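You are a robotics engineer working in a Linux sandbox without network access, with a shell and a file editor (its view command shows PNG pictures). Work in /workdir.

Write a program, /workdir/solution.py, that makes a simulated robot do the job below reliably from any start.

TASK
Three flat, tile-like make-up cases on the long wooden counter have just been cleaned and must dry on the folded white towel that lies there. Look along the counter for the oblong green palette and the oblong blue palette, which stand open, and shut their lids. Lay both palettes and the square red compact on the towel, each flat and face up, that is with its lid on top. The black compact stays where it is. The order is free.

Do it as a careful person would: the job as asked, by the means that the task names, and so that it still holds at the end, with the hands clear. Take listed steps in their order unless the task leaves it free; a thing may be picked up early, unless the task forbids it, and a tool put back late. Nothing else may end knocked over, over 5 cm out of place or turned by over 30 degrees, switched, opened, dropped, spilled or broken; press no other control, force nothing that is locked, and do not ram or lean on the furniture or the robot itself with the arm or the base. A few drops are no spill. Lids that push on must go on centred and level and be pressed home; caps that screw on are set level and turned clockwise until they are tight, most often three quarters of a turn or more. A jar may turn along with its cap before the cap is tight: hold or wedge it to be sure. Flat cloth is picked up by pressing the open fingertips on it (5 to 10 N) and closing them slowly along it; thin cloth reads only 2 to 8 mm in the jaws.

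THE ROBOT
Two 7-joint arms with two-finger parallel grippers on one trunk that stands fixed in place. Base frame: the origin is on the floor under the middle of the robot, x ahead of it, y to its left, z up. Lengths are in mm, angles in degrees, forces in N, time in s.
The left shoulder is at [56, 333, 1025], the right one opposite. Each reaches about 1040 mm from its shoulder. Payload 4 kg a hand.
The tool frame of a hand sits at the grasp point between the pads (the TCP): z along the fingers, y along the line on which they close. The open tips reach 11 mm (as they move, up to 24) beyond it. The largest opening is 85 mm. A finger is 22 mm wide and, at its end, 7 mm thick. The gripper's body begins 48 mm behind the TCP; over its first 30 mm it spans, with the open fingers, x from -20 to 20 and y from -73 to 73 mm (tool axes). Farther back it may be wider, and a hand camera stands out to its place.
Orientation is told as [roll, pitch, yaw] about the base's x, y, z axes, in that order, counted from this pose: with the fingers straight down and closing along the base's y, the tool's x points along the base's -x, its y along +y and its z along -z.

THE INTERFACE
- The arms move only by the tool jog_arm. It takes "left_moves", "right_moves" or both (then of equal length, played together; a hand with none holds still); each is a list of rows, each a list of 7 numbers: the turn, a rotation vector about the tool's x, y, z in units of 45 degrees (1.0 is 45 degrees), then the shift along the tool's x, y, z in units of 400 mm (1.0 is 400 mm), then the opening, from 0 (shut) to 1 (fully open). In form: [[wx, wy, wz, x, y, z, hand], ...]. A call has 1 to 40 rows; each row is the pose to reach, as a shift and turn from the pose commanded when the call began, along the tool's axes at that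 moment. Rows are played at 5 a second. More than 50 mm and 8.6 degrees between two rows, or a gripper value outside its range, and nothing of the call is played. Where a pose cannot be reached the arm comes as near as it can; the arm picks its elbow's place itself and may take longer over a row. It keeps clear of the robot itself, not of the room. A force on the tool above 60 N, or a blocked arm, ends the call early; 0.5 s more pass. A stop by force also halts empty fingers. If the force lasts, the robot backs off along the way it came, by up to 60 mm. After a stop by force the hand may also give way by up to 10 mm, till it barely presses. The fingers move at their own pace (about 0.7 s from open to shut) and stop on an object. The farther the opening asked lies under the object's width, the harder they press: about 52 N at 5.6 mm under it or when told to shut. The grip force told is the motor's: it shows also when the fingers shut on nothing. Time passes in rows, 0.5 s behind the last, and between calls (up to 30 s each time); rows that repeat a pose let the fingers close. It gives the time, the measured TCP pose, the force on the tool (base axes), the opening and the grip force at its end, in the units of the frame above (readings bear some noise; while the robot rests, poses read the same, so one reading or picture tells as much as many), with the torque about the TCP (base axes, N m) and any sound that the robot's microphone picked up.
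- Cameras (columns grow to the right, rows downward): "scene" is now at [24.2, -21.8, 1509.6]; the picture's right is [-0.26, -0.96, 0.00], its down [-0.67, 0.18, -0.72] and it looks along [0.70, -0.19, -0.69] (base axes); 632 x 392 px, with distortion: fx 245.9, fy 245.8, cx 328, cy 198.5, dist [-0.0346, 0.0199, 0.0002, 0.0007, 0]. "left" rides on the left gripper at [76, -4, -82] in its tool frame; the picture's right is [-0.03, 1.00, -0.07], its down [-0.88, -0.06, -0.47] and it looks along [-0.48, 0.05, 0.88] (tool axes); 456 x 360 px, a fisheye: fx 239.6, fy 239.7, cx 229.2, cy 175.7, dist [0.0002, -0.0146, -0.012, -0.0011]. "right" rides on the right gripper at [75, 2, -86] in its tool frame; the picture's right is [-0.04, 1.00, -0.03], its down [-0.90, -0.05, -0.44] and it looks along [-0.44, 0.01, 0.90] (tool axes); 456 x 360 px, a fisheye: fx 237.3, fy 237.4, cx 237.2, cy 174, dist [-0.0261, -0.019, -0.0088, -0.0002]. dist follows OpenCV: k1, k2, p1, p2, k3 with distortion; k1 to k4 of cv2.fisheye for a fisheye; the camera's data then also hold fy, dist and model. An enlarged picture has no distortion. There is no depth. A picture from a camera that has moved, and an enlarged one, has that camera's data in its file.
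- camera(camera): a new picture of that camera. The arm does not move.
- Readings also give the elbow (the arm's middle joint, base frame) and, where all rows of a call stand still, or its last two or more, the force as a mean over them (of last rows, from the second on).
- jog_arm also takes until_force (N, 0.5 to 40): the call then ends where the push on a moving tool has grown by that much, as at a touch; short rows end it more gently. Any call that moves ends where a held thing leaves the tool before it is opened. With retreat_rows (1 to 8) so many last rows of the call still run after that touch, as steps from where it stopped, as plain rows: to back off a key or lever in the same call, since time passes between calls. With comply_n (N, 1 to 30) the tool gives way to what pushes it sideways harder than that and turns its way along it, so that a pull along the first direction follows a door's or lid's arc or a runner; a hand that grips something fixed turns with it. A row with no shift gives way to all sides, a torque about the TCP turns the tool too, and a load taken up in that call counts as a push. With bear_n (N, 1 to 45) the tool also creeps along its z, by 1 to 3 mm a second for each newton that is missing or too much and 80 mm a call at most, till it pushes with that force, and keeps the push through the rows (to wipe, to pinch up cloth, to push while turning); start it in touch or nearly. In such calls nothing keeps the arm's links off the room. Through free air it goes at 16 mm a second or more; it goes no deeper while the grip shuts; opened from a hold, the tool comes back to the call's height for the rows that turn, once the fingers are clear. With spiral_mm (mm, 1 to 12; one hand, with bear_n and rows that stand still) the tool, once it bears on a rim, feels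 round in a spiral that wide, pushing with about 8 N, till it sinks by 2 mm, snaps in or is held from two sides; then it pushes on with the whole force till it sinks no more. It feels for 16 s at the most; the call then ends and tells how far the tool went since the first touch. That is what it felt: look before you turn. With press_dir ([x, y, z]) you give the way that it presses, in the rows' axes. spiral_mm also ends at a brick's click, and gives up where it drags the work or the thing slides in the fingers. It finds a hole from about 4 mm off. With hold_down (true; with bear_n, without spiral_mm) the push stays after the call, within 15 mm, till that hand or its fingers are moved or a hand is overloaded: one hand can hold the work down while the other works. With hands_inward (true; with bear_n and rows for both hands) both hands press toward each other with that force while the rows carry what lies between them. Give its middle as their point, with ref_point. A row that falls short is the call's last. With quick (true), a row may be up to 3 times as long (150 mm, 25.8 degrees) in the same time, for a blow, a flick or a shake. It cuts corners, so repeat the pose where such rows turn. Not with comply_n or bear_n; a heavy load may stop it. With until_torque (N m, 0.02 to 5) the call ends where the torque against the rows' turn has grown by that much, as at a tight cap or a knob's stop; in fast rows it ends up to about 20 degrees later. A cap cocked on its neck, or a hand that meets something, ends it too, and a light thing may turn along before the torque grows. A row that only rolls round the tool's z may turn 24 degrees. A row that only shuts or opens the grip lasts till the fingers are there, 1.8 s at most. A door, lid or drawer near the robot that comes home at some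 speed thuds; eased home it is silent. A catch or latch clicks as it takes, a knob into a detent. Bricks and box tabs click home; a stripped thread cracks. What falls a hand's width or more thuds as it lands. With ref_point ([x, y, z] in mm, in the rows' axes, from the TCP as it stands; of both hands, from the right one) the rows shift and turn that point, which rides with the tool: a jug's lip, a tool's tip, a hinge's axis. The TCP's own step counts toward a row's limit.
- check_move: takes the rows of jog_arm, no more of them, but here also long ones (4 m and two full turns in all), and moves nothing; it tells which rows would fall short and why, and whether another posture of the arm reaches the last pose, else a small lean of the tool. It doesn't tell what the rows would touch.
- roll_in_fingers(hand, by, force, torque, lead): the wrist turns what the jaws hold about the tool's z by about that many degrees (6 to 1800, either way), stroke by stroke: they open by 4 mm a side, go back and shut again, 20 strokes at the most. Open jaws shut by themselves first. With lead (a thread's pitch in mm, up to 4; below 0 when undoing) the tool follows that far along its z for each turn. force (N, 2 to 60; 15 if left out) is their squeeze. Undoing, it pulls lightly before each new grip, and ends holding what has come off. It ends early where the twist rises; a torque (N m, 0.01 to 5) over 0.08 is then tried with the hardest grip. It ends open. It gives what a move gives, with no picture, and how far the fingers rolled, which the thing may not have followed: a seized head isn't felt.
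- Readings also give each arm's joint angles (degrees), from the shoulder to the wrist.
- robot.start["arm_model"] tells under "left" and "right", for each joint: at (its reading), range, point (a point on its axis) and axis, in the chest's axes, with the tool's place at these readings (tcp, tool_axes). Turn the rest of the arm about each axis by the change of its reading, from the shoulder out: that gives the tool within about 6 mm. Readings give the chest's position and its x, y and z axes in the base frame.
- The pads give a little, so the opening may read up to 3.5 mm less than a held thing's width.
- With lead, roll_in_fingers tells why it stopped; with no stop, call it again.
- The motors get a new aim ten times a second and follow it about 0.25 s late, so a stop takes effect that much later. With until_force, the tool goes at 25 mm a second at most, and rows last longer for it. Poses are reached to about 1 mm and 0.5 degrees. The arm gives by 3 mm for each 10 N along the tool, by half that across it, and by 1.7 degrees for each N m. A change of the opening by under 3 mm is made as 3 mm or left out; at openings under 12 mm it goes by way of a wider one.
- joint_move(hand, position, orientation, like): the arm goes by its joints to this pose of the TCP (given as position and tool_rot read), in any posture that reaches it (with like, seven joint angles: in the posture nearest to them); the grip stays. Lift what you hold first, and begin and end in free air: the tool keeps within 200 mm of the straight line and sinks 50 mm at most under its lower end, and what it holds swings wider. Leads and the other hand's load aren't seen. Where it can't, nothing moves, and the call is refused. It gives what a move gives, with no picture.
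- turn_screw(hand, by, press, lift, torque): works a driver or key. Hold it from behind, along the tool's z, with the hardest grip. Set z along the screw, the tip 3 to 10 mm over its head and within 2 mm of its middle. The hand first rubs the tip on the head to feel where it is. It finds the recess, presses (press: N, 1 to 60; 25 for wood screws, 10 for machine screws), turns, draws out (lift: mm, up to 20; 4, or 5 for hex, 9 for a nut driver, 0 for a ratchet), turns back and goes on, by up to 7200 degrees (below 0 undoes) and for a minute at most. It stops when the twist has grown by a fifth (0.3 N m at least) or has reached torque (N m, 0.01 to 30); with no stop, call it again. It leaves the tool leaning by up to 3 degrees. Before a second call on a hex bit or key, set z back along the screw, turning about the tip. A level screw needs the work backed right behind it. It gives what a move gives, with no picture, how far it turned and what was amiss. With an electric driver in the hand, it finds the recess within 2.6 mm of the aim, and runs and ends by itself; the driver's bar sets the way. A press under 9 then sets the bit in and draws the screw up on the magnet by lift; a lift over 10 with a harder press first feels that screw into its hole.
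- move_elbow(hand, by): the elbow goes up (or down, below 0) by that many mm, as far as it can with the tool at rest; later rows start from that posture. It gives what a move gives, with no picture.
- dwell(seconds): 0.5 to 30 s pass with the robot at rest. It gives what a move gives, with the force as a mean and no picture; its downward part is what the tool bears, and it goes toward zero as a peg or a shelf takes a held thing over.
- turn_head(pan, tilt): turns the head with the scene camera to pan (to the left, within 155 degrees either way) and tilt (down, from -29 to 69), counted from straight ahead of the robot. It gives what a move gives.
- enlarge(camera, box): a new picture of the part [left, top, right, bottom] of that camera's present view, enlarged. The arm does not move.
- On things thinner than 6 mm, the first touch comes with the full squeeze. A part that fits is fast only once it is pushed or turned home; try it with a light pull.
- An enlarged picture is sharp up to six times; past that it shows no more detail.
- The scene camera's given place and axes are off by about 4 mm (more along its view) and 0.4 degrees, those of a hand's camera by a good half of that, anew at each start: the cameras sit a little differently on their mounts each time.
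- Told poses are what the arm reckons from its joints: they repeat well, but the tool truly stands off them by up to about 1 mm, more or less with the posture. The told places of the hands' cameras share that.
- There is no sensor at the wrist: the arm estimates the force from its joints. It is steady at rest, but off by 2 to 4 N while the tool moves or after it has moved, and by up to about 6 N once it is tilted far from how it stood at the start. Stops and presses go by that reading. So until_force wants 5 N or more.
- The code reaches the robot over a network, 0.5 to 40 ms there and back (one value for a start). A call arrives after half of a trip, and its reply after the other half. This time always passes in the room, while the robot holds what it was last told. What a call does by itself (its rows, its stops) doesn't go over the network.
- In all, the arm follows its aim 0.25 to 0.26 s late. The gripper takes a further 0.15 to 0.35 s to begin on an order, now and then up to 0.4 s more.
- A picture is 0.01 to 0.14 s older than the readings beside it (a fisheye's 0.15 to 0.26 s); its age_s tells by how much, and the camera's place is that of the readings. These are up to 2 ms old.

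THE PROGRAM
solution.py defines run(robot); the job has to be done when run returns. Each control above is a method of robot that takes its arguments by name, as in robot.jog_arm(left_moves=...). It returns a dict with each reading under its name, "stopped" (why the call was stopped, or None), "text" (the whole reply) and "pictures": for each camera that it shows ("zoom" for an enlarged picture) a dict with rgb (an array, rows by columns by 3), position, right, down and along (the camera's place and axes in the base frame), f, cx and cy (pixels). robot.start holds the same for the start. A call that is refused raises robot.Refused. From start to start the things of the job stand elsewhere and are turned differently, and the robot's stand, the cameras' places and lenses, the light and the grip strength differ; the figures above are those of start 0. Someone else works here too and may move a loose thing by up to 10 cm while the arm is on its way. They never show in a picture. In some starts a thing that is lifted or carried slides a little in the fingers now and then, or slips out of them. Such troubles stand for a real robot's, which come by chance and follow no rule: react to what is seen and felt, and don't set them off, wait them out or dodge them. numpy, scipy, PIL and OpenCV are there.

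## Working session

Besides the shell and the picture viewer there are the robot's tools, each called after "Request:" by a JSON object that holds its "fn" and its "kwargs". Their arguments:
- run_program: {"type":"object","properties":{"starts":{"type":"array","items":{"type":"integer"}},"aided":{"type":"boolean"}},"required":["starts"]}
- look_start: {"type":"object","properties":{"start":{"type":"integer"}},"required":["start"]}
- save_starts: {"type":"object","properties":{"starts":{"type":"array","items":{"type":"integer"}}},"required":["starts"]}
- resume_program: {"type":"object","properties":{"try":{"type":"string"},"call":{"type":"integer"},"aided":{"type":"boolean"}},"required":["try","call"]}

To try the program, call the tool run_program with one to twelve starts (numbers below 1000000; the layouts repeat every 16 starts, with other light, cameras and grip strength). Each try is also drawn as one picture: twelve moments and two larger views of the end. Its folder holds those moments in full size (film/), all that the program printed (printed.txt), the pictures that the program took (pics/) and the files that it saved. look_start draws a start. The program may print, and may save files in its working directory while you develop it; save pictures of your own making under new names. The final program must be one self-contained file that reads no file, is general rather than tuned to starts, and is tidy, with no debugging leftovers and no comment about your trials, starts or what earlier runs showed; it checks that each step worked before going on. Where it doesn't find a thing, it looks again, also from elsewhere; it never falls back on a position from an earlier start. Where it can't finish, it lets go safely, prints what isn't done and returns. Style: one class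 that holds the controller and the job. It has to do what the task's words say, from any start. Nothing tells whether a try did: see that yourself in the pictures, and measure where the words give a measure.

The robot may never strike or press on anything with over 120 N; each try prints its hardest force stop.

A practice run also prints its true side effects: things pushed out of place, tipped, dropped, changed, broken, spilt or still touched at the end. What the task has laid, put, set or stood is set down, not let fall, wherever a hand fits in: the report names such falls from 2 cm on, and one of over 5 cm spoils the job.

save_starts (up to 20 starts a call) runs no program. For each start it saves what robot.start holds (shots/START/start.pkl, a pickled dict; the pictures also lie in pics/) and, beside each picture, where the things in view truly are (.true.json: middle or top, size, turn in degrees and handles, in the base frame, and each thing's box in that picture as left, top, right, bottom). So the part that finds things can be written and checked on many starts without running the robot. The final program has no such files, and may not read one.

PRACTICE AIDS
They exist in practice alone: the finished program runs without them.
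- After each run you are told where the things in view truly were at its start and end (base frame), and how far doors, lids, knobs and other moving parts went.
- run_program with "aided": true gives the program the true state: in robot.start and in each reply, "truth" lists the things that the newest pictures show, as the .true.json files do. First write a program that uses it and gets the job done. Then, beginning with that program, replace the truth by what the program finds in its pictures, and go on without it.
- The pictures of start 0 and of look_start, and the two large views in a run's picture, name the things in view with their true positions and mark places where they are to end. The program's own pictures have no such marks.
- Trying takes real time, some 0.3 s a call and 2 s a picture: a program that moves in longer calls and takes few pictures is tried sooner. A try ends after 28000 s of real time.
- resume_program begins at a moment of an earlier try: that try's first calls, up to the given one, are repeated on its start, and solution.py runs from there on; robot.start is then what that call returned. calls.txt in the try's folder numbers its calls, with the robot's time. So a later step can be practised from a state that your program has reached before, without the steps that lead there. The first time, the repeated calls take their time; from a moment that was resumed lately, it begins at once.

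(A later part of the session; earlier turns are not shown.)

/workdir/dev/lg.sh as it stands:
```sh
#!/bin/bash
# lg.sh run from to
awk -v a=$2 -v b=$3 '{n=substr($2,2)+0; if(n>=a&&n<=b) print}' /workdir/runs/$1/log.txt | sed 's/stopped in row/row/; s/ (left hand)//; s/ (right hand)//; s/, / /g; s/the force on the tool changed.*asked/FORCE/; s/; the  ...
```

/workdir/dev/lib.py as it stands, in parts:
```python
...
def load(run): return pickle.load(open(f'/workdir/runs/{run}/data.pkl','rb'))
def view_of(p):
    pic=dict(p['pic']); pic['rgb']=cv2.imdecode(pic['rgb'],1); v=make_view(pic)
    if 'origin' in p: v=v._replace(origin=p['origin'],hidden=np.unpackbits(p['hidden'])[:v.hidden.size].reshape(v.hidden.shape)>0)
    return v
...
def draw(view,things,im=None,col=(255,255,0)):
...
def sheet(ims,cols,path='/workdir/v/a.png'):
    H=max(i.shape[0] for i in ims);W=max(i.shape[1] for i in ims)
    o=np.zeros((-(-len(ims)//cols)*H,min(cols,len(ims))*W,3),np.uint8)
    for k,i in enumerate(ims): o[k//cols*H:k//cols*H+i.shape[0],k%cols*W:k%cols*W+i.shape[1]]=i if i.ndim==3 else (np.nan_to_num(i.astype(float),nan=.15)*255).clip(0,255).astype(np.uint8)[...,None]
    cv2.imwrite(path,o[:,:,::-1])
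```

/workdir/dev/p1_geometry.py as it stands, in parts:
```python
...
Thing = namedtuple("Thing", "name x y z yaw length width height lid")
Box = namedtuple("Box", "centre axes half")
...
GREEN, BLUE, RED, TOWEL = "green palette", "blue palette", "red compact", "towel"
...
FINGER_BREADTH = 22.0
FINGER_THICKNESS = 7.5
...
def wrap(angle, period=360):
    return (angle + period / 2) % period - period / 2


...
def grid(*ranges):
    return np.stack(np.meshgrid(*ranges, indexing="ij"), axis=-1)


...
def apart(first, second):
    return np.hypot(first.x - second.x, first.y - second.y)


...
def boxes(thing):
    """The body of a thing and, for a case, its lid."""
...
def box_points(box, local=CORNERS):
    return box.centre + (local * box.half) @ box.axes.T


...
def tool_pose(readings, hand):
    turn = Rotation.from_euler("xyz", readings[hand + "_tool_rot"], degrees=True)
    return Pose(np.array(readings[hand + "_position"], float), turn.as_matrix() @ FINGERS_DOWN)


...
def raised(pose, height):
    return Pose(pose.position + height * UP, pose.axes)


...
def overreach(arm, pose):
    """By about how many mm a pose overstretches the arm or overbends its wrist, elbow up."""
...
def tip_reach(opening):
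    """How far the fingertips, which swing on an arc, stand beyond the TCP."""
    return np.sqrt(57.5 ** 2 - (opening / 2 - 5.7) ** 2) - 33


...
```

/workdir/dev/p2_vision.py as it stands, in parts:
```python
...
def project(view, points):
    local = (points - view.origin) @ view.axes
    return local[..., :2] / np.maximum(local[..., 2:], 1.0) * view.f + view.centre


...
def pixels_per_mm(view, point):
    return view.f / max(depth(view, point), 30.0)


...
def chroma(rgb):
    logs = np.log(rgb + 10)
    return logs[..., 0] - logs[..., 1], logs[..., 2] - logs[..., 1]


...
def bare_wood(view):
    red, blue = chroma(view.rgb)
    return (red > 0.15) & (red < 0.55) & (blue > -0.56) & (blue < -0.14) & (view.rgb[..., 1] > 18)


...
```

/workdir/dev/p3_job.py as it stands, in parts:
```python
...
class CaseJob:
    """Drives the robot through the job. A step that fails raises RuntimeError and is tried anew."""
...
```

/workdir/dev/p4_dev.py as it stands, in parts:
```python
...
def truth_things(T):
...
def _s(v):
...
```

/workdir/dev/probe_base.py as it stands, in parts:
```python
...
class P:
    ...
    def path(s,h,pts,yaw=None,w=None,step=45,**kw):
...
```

View /workdir/v/a.png

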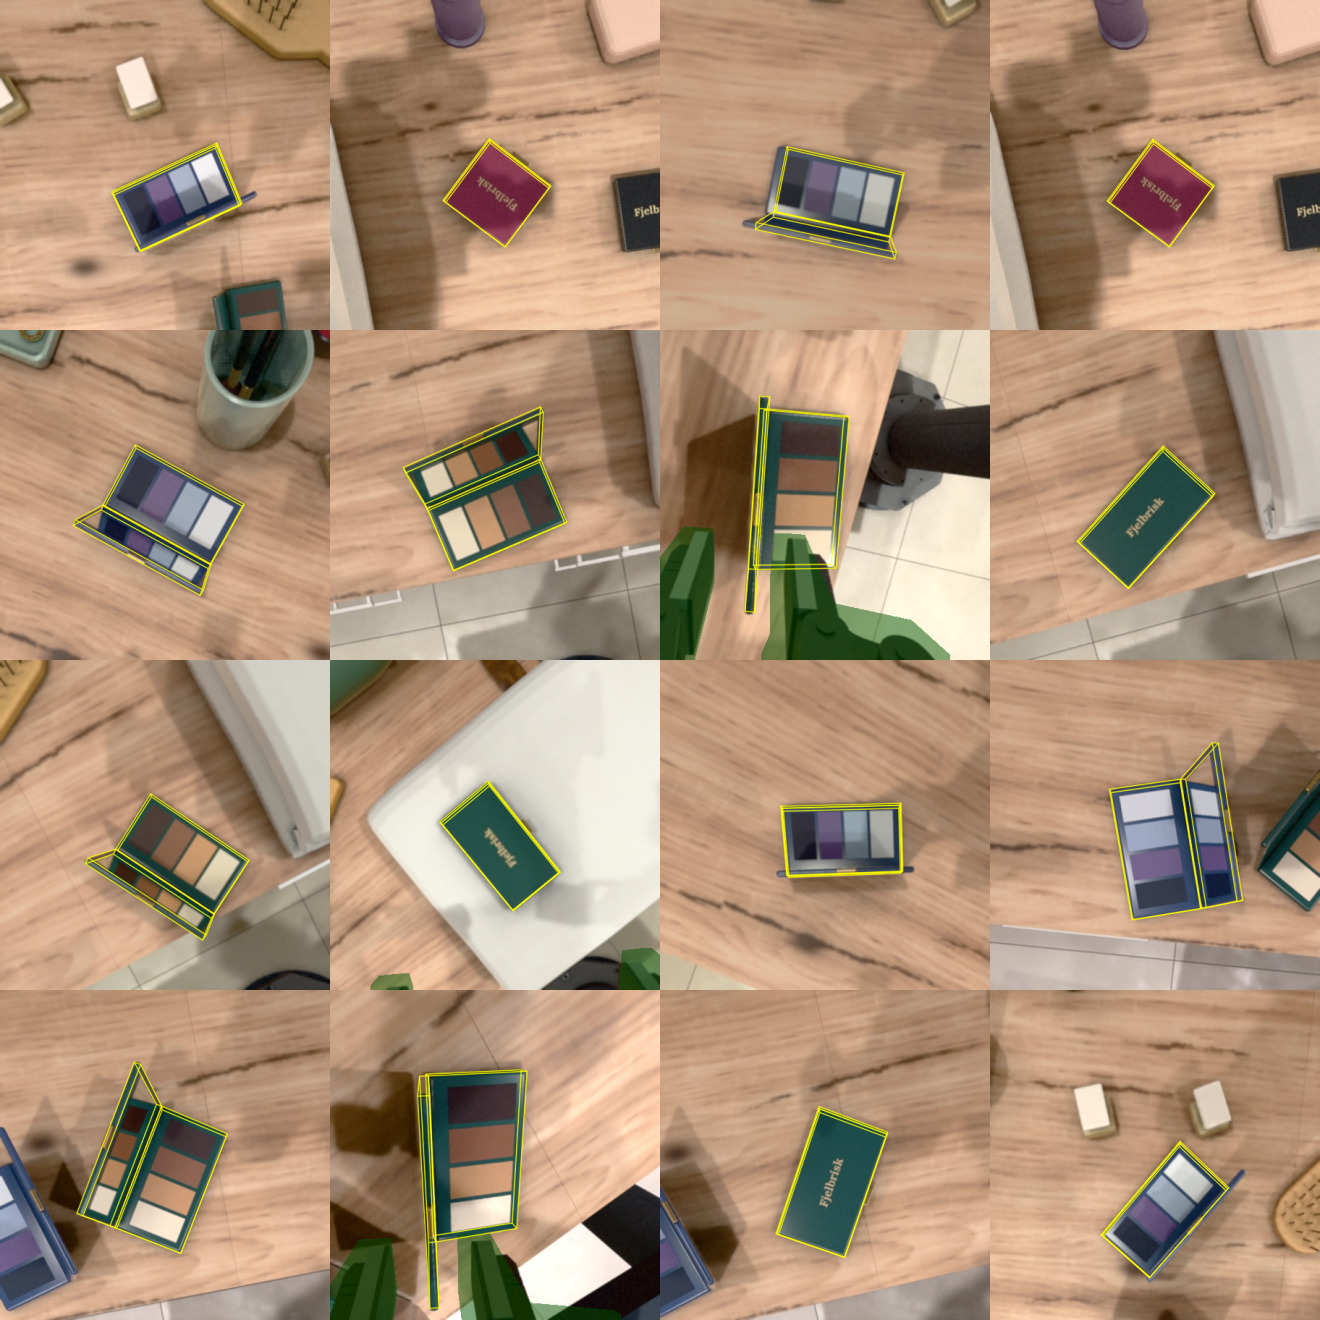

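```bash
cd /workdir && cat > dev/calib.py <<'E'
exec(open('/workdir/dev/lib.py').read())
from scipy.optimize import least_squares
np.set_printoptions(suppress=True,precision=1)
for run in sorted(os.path.basename(r) for a in sys.argv[1:] for r in glob.glob('/workdir/runs/'+a+'*')):
    d=load(run)
    for hand in ['left']:
        obs=[]
        for p in d['pics']:
            if p['cam']!=hand: continue
            for kind,g,r,c in p['fits']:
                c=Thing(*c); t=truth_things(p['truth']).get(c.name)
                if t is None or r<.9 or apart(c,t)>8 or abs(c.lid-t.lid)>4 or t.z>d['level']+30: continue
                v=view_of({k:x for k,x in p.items() if k!='origin'}); t=t._replace(yaw=c.yaw+wrap(t.yaw-c.yaw,90),height=c.height)
                pts=lambda th:np.vstack([box_points(b) for b in boxes(th)])
                obs.append((v._replace(rgb=None,hidden=None),tool_pose(p['st'],hand),pts(t),project(v._replace(origin=p['origin']),pts(c))))
        def res(x):
            return np.concatenate([((project(v._replace(origin=v.origin+T.axes@x[:3],axes=T.axes@Rotation.from_rotvec(np.radians(x[3:6])).as_matrix()@T.axes.T@v.axes,f=v.f*(1+x[6]/100)),P)-q)/pixels_per_mm(v,P[0])).ravel() for v,T,P,q in obs])
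        s=least_squares(res,np.zeros(7))
        print(run,len(obs),'t',s.x[:3],'pads',d['mount'][hand],'diff',d['mount'][hand]-s.x[:3],'rot',np.round(s.x[3:6],2).tolist(),'f%% %.1f rms %.2f'%(s.x[6],np.sqrt(np.mean(s.fun**2))))
E
python3 dev/calib.py 009 010; python3 - <<'E'
exec(open('/workdir/dev/lib.py').read())
d=load('010_start7')
for i in (12,13,14,15,16): print(i,_s(truth_things(d['pics'][i]['truth']).get(GREEN)))
E
dev/lg.sh 010_start7 36 49 150 | grep -v "fit_case\|find\|confirm"; dev/lg.sh 010_start7 59 68 150 | grep -v "fit_case"
```

```text
009_start3 9 t [ 1.3 -1.   1.4] pads [ 2.1 -1.1  2.6] diff [ 0.8 -0.1  1.2] rot [-0.13, 0.22, 0.11] f% 0.2 rms 0.60
010_start0 10 t [-2.9 -1.9  4.4] pads [-0.7 -0.4  3.3] diff [ 2.1  1.5 -1.2] rot [0.14, 0.35, -0.1] f% -0.5 rms 0.95
010_start1 4 t [-0.5 -1.8  2.2] pads [-4.3 -2.8  5.6] diff [-3.8 -1.   3.3] rot [0.23, -0.21, -0.73] f% -0.3 rms 0.53
010_start14 16 t [ 1.1 -0.   0.6] pads [ 5.7  2.  -3.8] diff [ 4.7  2.  -4.4] rot [0.18, -0.25, 0.13] f% -1.0 rms 0.76
010_start2 10 t [-0.4  0.  -1.1] pads [-3.6 -1.6  4.2] diff [-3.1 -1.6  5.2] rot [-0.15, -0.05, 0.2] f% -0.4 rms 0.84
010_start4 4 t [ 3.   2.7 -3.4] pads [ 2.8  1.  -2.4] diff [-0.3 -1.7  1. ] rot [0.12, -0.11, 0.39] f% -0.5 rms 0.55
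010_start5 15 t [-0.9 -0.3  3.8] pads [3.2 2.2 0.2] diff [ 4.1  2.5 -3.5] rot [-0.0, 0.06, -0.09] f% 1.0 rms 0.93
010_start6 8 t [ 3.9 -0.1  0.3] pads [-3.5 -2.9  5.6] diff [-7.4 -2.9  5.3] rot [0.12, -0.85, -0.29] f% -1.7 rms 1.20
010_start7 11 t [-2.  -1.9  5. ] pads [-1.  -1.4  2.4] diff [ 1.   0.5 -2.6] rot [0.31, -0.31, -0.01] f% -1.4 rms 1.08
12 gre(547 124 832 y-103 W56.0 l97)
13 gre(547 124 832 y-103 W56.0 l97)
14 gre(574 205 832 y-79 W56.0 l48)
15 gre(574 205 832 y-79 W56.0 l48)
16 gre(624 215 832 y-78 W56.0 l-0)
 54.0 #36 p12 plan_swing -> [12.63 [pinch_pose[1 0 0] gre(549 121 834 y257 W54.9 l97) gre(569 121 834 y277 W54.9 l48)]] (0.1s)
 59.9 #37 p12 jog l 19 [591.5 111.6 953.6] [7.2 -0.2 76.5] F [-0.3 0.3 -0.6] w 28.1 q [9 50 -34 53 23 90 68] 
 60.6 #38 p12 jog l 1 [591.5 110.3 952.6] [7.2 -0.1 76.5] F [-0.4 0.7 -0.7] w 28.1 q [9 50 -34 53 23 90 68] 
 60.6 #39 p13 track_case 0.96 gre err(-0.6 -2.6 1.6 y0.2 W-1.6 l-0.6/97)
 61.4 #40 p13 jog l 1 [585.8 112.3 935.0] [6.7 -0.2 77.4] F [-0.6 0.5 0.2] w 28.1 q [8 50 -34 58 23 85 66] 
 63.7 #41 p13 jog l 9 6.0 [582.8 113.2 902.5] [6.7 0.3 77.4] F [0.1 0.1 0.5] w 28.1 q [6 51 -35 62 24 80 65] 
 63.7 #41 p13 feel [582.6 113.2 903. ] -> False 
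 65.8 #42 p13 jog l 4 [582.8 113.2 902.4] [6.7 0.3 77.4] F [-0.1 0.1 0.7] w 4.4 q [6 51 -35 62 24 80 65] 
 69.8 #43 p13 jog l 17 [556.4 119.9 889.2] [-41.8 0.0 96.5] F [0.0 -0.1 0.7] w 4.4 q [51 30 17 119 90 20 -39] 
 71.1 #44 p13 jog l 4 [556.6 120.2 889.2] [-41.7 0.0 96.5] F [0.2 0.0 0.7] w 4.4 q [51 30 16 119 90 20 -39] 
 72.8 #45 p13 jog l 4 [556.6 120.2 889.2] [-41.7 0.0 96.5] F [0.0 -0.1 0.6] w 18.0 q [51 30 16 119 90 20 -39] 
 74.1 #46 p13 jog l 4 [522.6 116.3 926.6] [-41.8 0.0 96.5] F [0.4 -1.0 -0.5] w 18.0 q [52 23 13 121 77 25 -27] 
 74.1 #46 p13 swing_lid gre(549 121 834 y257 W54.9 l97) -> gre(569 121 834 y277 W54.4 l48) 
 74.1 #46 p13 plan_push -> [0.00 push_pose[0 0]] (0.0s)
 77.5 #47 p13 jog l 13 [596.6 112.8 933.9] [0.2 0.0 96.7] F [0.0 0.1 -0.7] w 0.0 q [13 43 -19 65 13 73 53] 
 78.2 #48 p13 jog l 1 [596.6 112.7 934.0] [0.1 0.0 96.7] F [0.1 0.0 -0.2] w 0.0 q [13 43 -19 66 13 73 53] 
 79.3 #49 p13 jog l 3 [596.8 114.1 909.3] [-0.4 0.1 96.8] F [-0.2 -0.2 -0.1] w 0.0 q [13 44 -19 69 14 69 52] 
 99.9 #59 p14 jog l 1 [447.9 226.2 1058.8] [0.1 19.9 164.8] F [0.0 -1.3 0.0] w 85.2 q [7 0 -7 108 0 52 1] 
 99.9 #60 p15 find green palette -> gre err(2.5 -1.5 1.6 y-179.9 W-1.4 l8.7/48) 
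 99.9 #60 p15 plan_push -> [0.00 push_pose[180 0]] (0.0s)
 99.9 #60 p15 plan_push -> [0.00 push_pose[180 0]] (0.0s)
 105.5 #61 p15 jog l 16 [546.4 185.6 935.6] [-0.1 0.0 101.0] F [-0.3 0.7 -0.8] w 0.0 q [7 33 -15 83 9 65 55] 
 106.2 #62 p15 jog l 1 [545.4 186.0 934.5] [-0.2 0.1 101.0] F [0.0 0.8 -0.1] w 0.0 q [7 33 -15 84 9 64 55] 
 107.3 #63 p15 jog l 3 [545.1 186.6 909.7] [-0.1 0.0 101.0] F [0.1 -0.8 -0.1] w 0.0 q [7 35 -14 86 9 61 55] 
 110.4 #64 p15 jog l 13 15 [587.5 194.9 876.4] [0.4 -0.2 101.0] F [0.0 0.8 0.8] w 0.0 q [7 42 -14 79 10 61 57] 
 114.1 #65 p15 jog l 17 14 [587.8 194.0 865.2] [-0.5 0.0 101.0] F [0.3 1.1 3.0] w 0.0 q [7 42 -13 81 11 58 56] STOP row 16: FORCE; the 
 117.6 #66 p15 jog l 16 26 [588.3 194.0 861.3] [-0.1 0.0 101.2] F [-2.2 1.5 2.5] w 0.0 q [7 43 -14 80 11 58 56] STOP row 15: FORCE; the click
 118.9 #67 p15 jog l 4 [588.2 194.8 900.9] [0.3 -0.1 101.2] F [-0.1 0.2 -1.0] w 0.0 q [6 40 -14 77 10 64 57] 
 118.9 #67 p15 press_lid gre(577 203 834 y101 W54.6 l57) -> None 
 122.8 #68 p15 jog l 17 [472.2 230.3 1057.8] [0.4 20.1 166.1] F [0.0 -0.4 -0.1] w 85.2 q [7 3 -6 105 0 52 1] 
```

```bash
cd /workdir && dev/lg.sh 010_start5 100 200 130 | grep -v " jog\|confirm\|track_case\|feel\|plan_push\|lay_on\|pick_up" | head -36; grep "left the tool" runs/010_start*/log.txt | grep jog | sed 's/   */ /g' | cut -c1-130
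```

```text
 173.9 #102 p21 plan_spot -> blu(642 -87 933 y363 W64.1 l0) (0.1s)
 176.6 #103 p21 !! carry the hand did not arrive (row 11: the held thing left the tool)
 183.8 #109 p22 fit_case 1.00 blu err(4.5 -0.3 2.6 y-0.3 W1.9 l0.0/-0)
 186.6 #112 p23 fit_case 0.99 blu err(3.4 -1.2 2.6 y-0.2 W1.9 l0.0/-0)
 186.6 #112 p23 find blue palette -> blu err(3.4 -1.2 2.6 y-0.2 W1.9 l0.0/-0) 
 205.6 #120 p23 press_lid blu(566 397 850 y199 W63.9 l0) -> None 
 208.7 #123 p24 fit_case 1.00 blu err(4.2 -1.5 2.6 y-0.3 W2.0 l0.0/-0)
 208.7 #123 p24 find blue palette -> blu err(4.2 -1.5 2.6 y-0.3 W2.0 l0.0/-0) 
 208.7 #123 p24 plan_grasp -> [0.00 grasp_pose[180 22 [24 0 0]]] (0.0s)
 220.1 #131 p25 plan_spot -> blu(642 -87 933 y183 W64.0 l0) (0.1s)
 224.7 #132 p25 !! carry the hand did not arrive (row 19: the held thing left the tool)
 231.8 #138 p26 fit_case 1.00 blu err(3.1 -2.5 2.6 y-0.3 W1.7 l0.0/-0)
 231.8 #138 p26 find blue palette -> blu err(3.1 -2.5 2.6 y-0.3 W1.7 l0.0/-0) 
 251.3 #146 p26 press_lid blu(600 175 850 y190 W63.7 l0) -> None 
 254.8 #149 p27 fit_case 1.00 blu err(2.5 -2.5 2.6 y-0.3 W1.9 l0.0/-0)
 254.8 #149 p27 find blue palette -> blu err(2.5 -2.5 2.6 y-0.3 W1.9 l0.0/-0) 
 254.8 #149 p27 plan_grasp -> [61.67 grasp_pose[180 8 [-24 0 0]]] (0.0s)
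 266.9 #157 p28 plan_spot -> blu(636 16 933 y183 W63.9 l0) (0.5s)
 271.2 #158 p28 carry blu(600 176 850 y190 W63.9 l0) -> None 
 272.2 #160 p29 fit_towel 0.97 tow err(-8.2 -2.6 2.6 y-1.0 W-22.1 l0.0/0) L-3.3 top-1.1
 281.6 #166 p30 fit_case 0.97 blu err(2.4 -4.1 -4.1 y0.0 W2.7 l0.0/-0)
 281.6 #166 p30 find blue palette -> blu err(2.4 -4.1 -4.1 y0.0 W2.7 l0.0/-0) 
 291.4 #171 p31 fit_case 0.94 red err(1.9 1.5 2.6 y0.6 W-0.6 l0.0/-0)
 291.4 #171 p31 find red compact -> red err(1.9 1.5 2.6 y0.6 W-0.6 l0.0/-0) 
 291.4 #171 p31 plan_grasp -> [56.72 grasp_pose[180 8 [0 -2.5 0]]] (0.0s)
 305.3 #179 p32 plan_spot -> red(648 -191 933 y183 W69.4 l0) (0.0s)
 310.1 #180 p32 carry red(755 -338 850 y101 W69.4 l0) -> None 
 311.1 #182 p33 fit_towel 0.99 tow err(-8.8 -3.0 4.6 y-0.7 W-22.1 l0.0/0) L-4.3 top-1.1
 318.7 #188 p34 fit_case 1.00 red err(1.6 0.1 1.9 y1.0 W-1.4 l0.0/-0)
 318.7 #188 p34 find red compact -> red err(1.6 0.1 1.9 y1.0 W-1.4 l0.0/-0) 
 324.4 #192 p35 fit_towel 0.98 tow err(-8.9 -2.9 6.6 y-0.8 W-23.1 l0.0/0) L-4.3 top-1.1
 329.6 #195 p36 fit_case 0.00 gre err(-73.4 -15.4 9.9 y8.7 W0.8 l0.0/-0)
 329.6 #196 p37 sightings green palette -> [gre err(310.3 49.3 -73.4 y-86.4 W5.4 l46.0/-0) gre err(307.6 -61.4 -73.4 y0.5 W-0.5 l0
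 334.4 #199 p38 fit_case 0.46 gre err(291.9 36.6 -73.4 y-87.6 W7.3 l34.9/-0)
runs/010_start14/log.txt: 126.2 #77 p19 jog l 19 [666.6, 55.4, 980.2] [0.2, 21.0, 153.5] F [0.1, -2.5, 1.8] w 11.6 q [35, 38, 21, 
runs/010_start2/log.txt: 218.9 #129 p25 jog r 36 [705.1, -522.7, 941.2] [-0.2, 21.9, 102.2] F [-0.8, -0.3, 1.7] w 37.6 q [1, 50, 2
runs/010_start5/log.txt: 176.6 #103 p21 jog l 35 [542.4, 353.6, 991.2] [-0.2, 22.0, -162.0] F [1.6, 1.6, 2.8] w 47.6 q [0, 14, -3,
runs/010_start5/log.txt: 224.7 #132 p25 jog l 32 [575.6, 144.3, 991.3] [-0.1, 21.8, -169.1] F [3.1, 0.9, 1.9] w 11.6 q [24, 24, -4
```

```bash
cd /workdir && cat > dev/maps.py <<'E'
exec(open('/workdir/dev/lib.py').read())
ims=[]
for run in sys.argv[1:]:
    d=load(run); h=d['room'][15:75,20:185]*10.
    im=cv2.applyColorMap(np.clip(h*1.1+40*(h>0),0,255).astype(np.uint8),cv2.COLORMAP_INFERNO)[:,:,::-1]
    im=cv2.resize(im,None,fx=4,fy=4,interpolation=cv2.INTER_NEAREST).copy(); T={}
    for p in d['pics'][3:7]: T.update(truth_things(p['truth']))
    for t in T.values():
        for b in boxes(t):
            q=(box_points(b)[:,1::-1]-[-805,445])*.4; cv2.polylines(im,[cv2.convexHull(q.astype(np.int32))],True,(0,255,255),1)
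    im[-2:]=255; ims.append(im[::-1,::-1])
sheet(ims,2,'/workdir/v/b.png')
E
python3 dev/maps.py 010_start5 010_start0 010_start1 010_start14 010_start6 010_start7; python3 - <<'E'
exec(open('/workdir/dev/lib.py').read())
ims=[]
for run in ('010_start14','010_start6','010_start5'):
    d=load(run); p=d['pics'][0]; v=view_of(p); T=tool_pose(p['st'],'left'); w=p['st']['left_opening']; im=draw(v,[])
    half = np.array([FINGER_BREADTH, FINGER_THICKNESS, 20]) / 2
    for side in(-1,1):
        b=Box(T.position+T.axes@(np.array([0, side * (w / 2 + half[1]), tip_reach(w) - half[2]])-d['mount']['left']),T.axes,half); q=project(v,box_points(b))
        cv2.polylines(im,[cv2.convexHull((q*8).astype(np.int32))],True,(255,255,0),1,cv2.LINE_AA,3)
    ims.append(im[120:340]); print(w,v.f,v.centre)
sheet(ims,3)
E
```

```text
85.2 289.6 [247.9  59. ]
85.3 274.0 [269.1 108.9]
85.3 283.8 [271.1  74.4]
```

View /workdir/v/a.png

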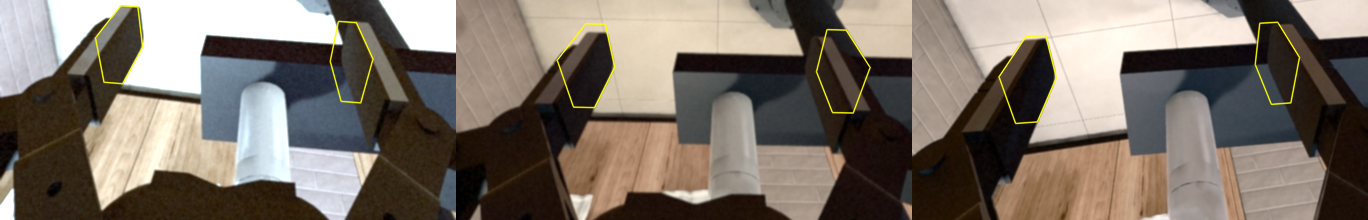

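View /workdir/v/b.png

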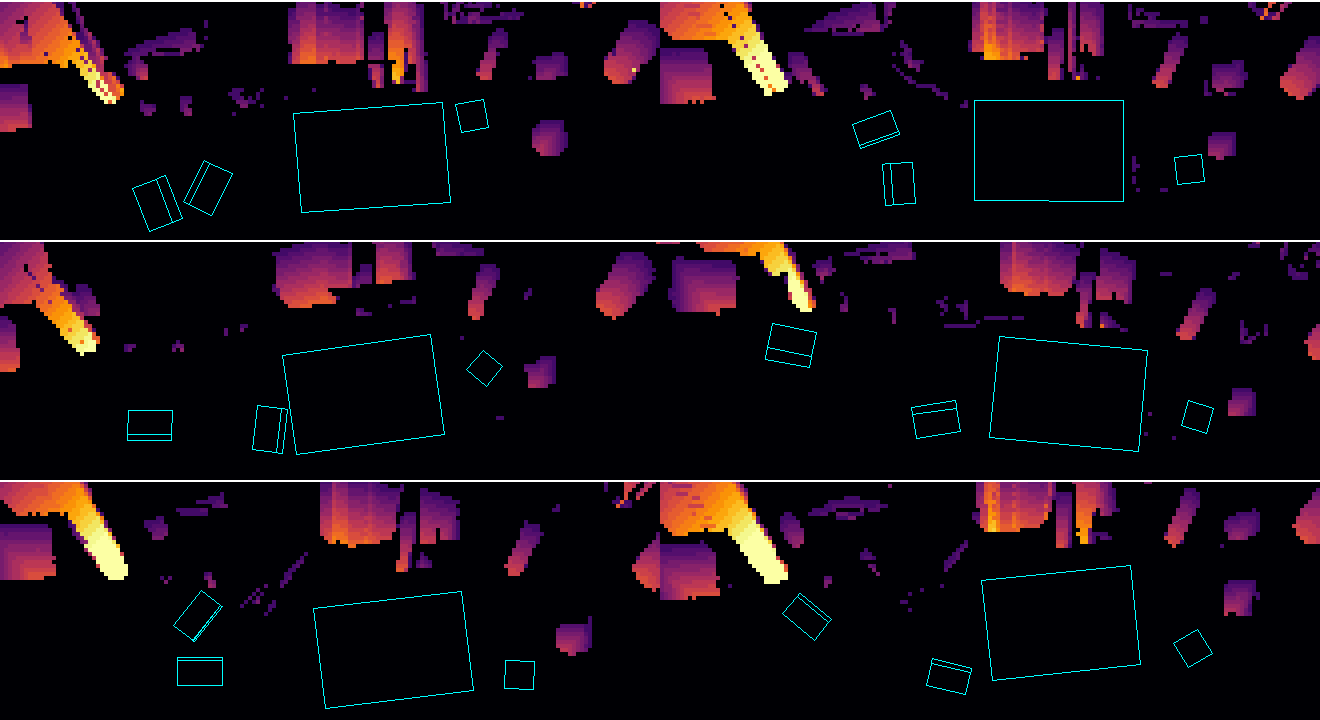

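```bash
cd /workdir && cat >> dev/lib.py <<'E'
def fake_job(run,seed=None):
    import types
    d=load(run); job=CaseJob(types.SimpleNamespace(start=pickle.load(open('/workdir/shots/0/start.pkl','rb')))); T={}
    for p in [p for p in d['pics'] if p['cam']=='scene'][:4]: T.update(truth_things(p['truth']))
    job.towel=T.pop(TOWEL); job.cases=T; job.level=T[GREEN].z; job.edge=d['edge']
    job.voxels=grid(np.arange(300,1100,10),np.arange(-1000,1000,10),job.level+np.arange(8,200,10))
    job.room=10*ndimage.distance_transform_edt(np.arange(20)>=d['room'][...,None]); job.hand='left'
    return job
E
python3 - <<'E'
exec(open('/workdir/dev/lib.py').read())
j=fake_job('010_start5'); j.cases[GREEN]=j.cases[GREEN]._replace(x=632,y=16,z=933,yaw=3,lid=0); c=j.cases[BLUE]._replace(lid=0)
hold=partial(grasp_pose,turn=180,lean=8,offset=[-24,0,0]); print(j.arm)
for x,y in((636,16),(642,-87),(620,-75)):
    s=c._replace(x=x,y=y,z=933,yaw=183); print([round(overreach(j.arm,raised(hold(s),h))) for h in (8,38,88)])
ims=[]
for run,i in(('010_start6',10),('010_start1',9),('010_start0',4),('010_start4',4)):
    v=view_of(load(run)['pics'][i]); red,blue=chroma(v.rgb); im=draw(v,[]); a=bare_wood(v); b=a&(-blue-red<0.17)
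    im[~a]=(0,0,255); im[a&~b]=(255,0,0); ims.append(im[:389])
sheet(ims,2)
E
```

```text
Arm(shoulder=array([  55.53338,  333.21112, 1024.8    ]), upper=np.float64(420.7923716038588), fore=np.float64(314.44290419724854), hand=np.float64(309.50016155084637))
[0, 0, 3]
[30, 40, 59]
[6, 17, 36]
```

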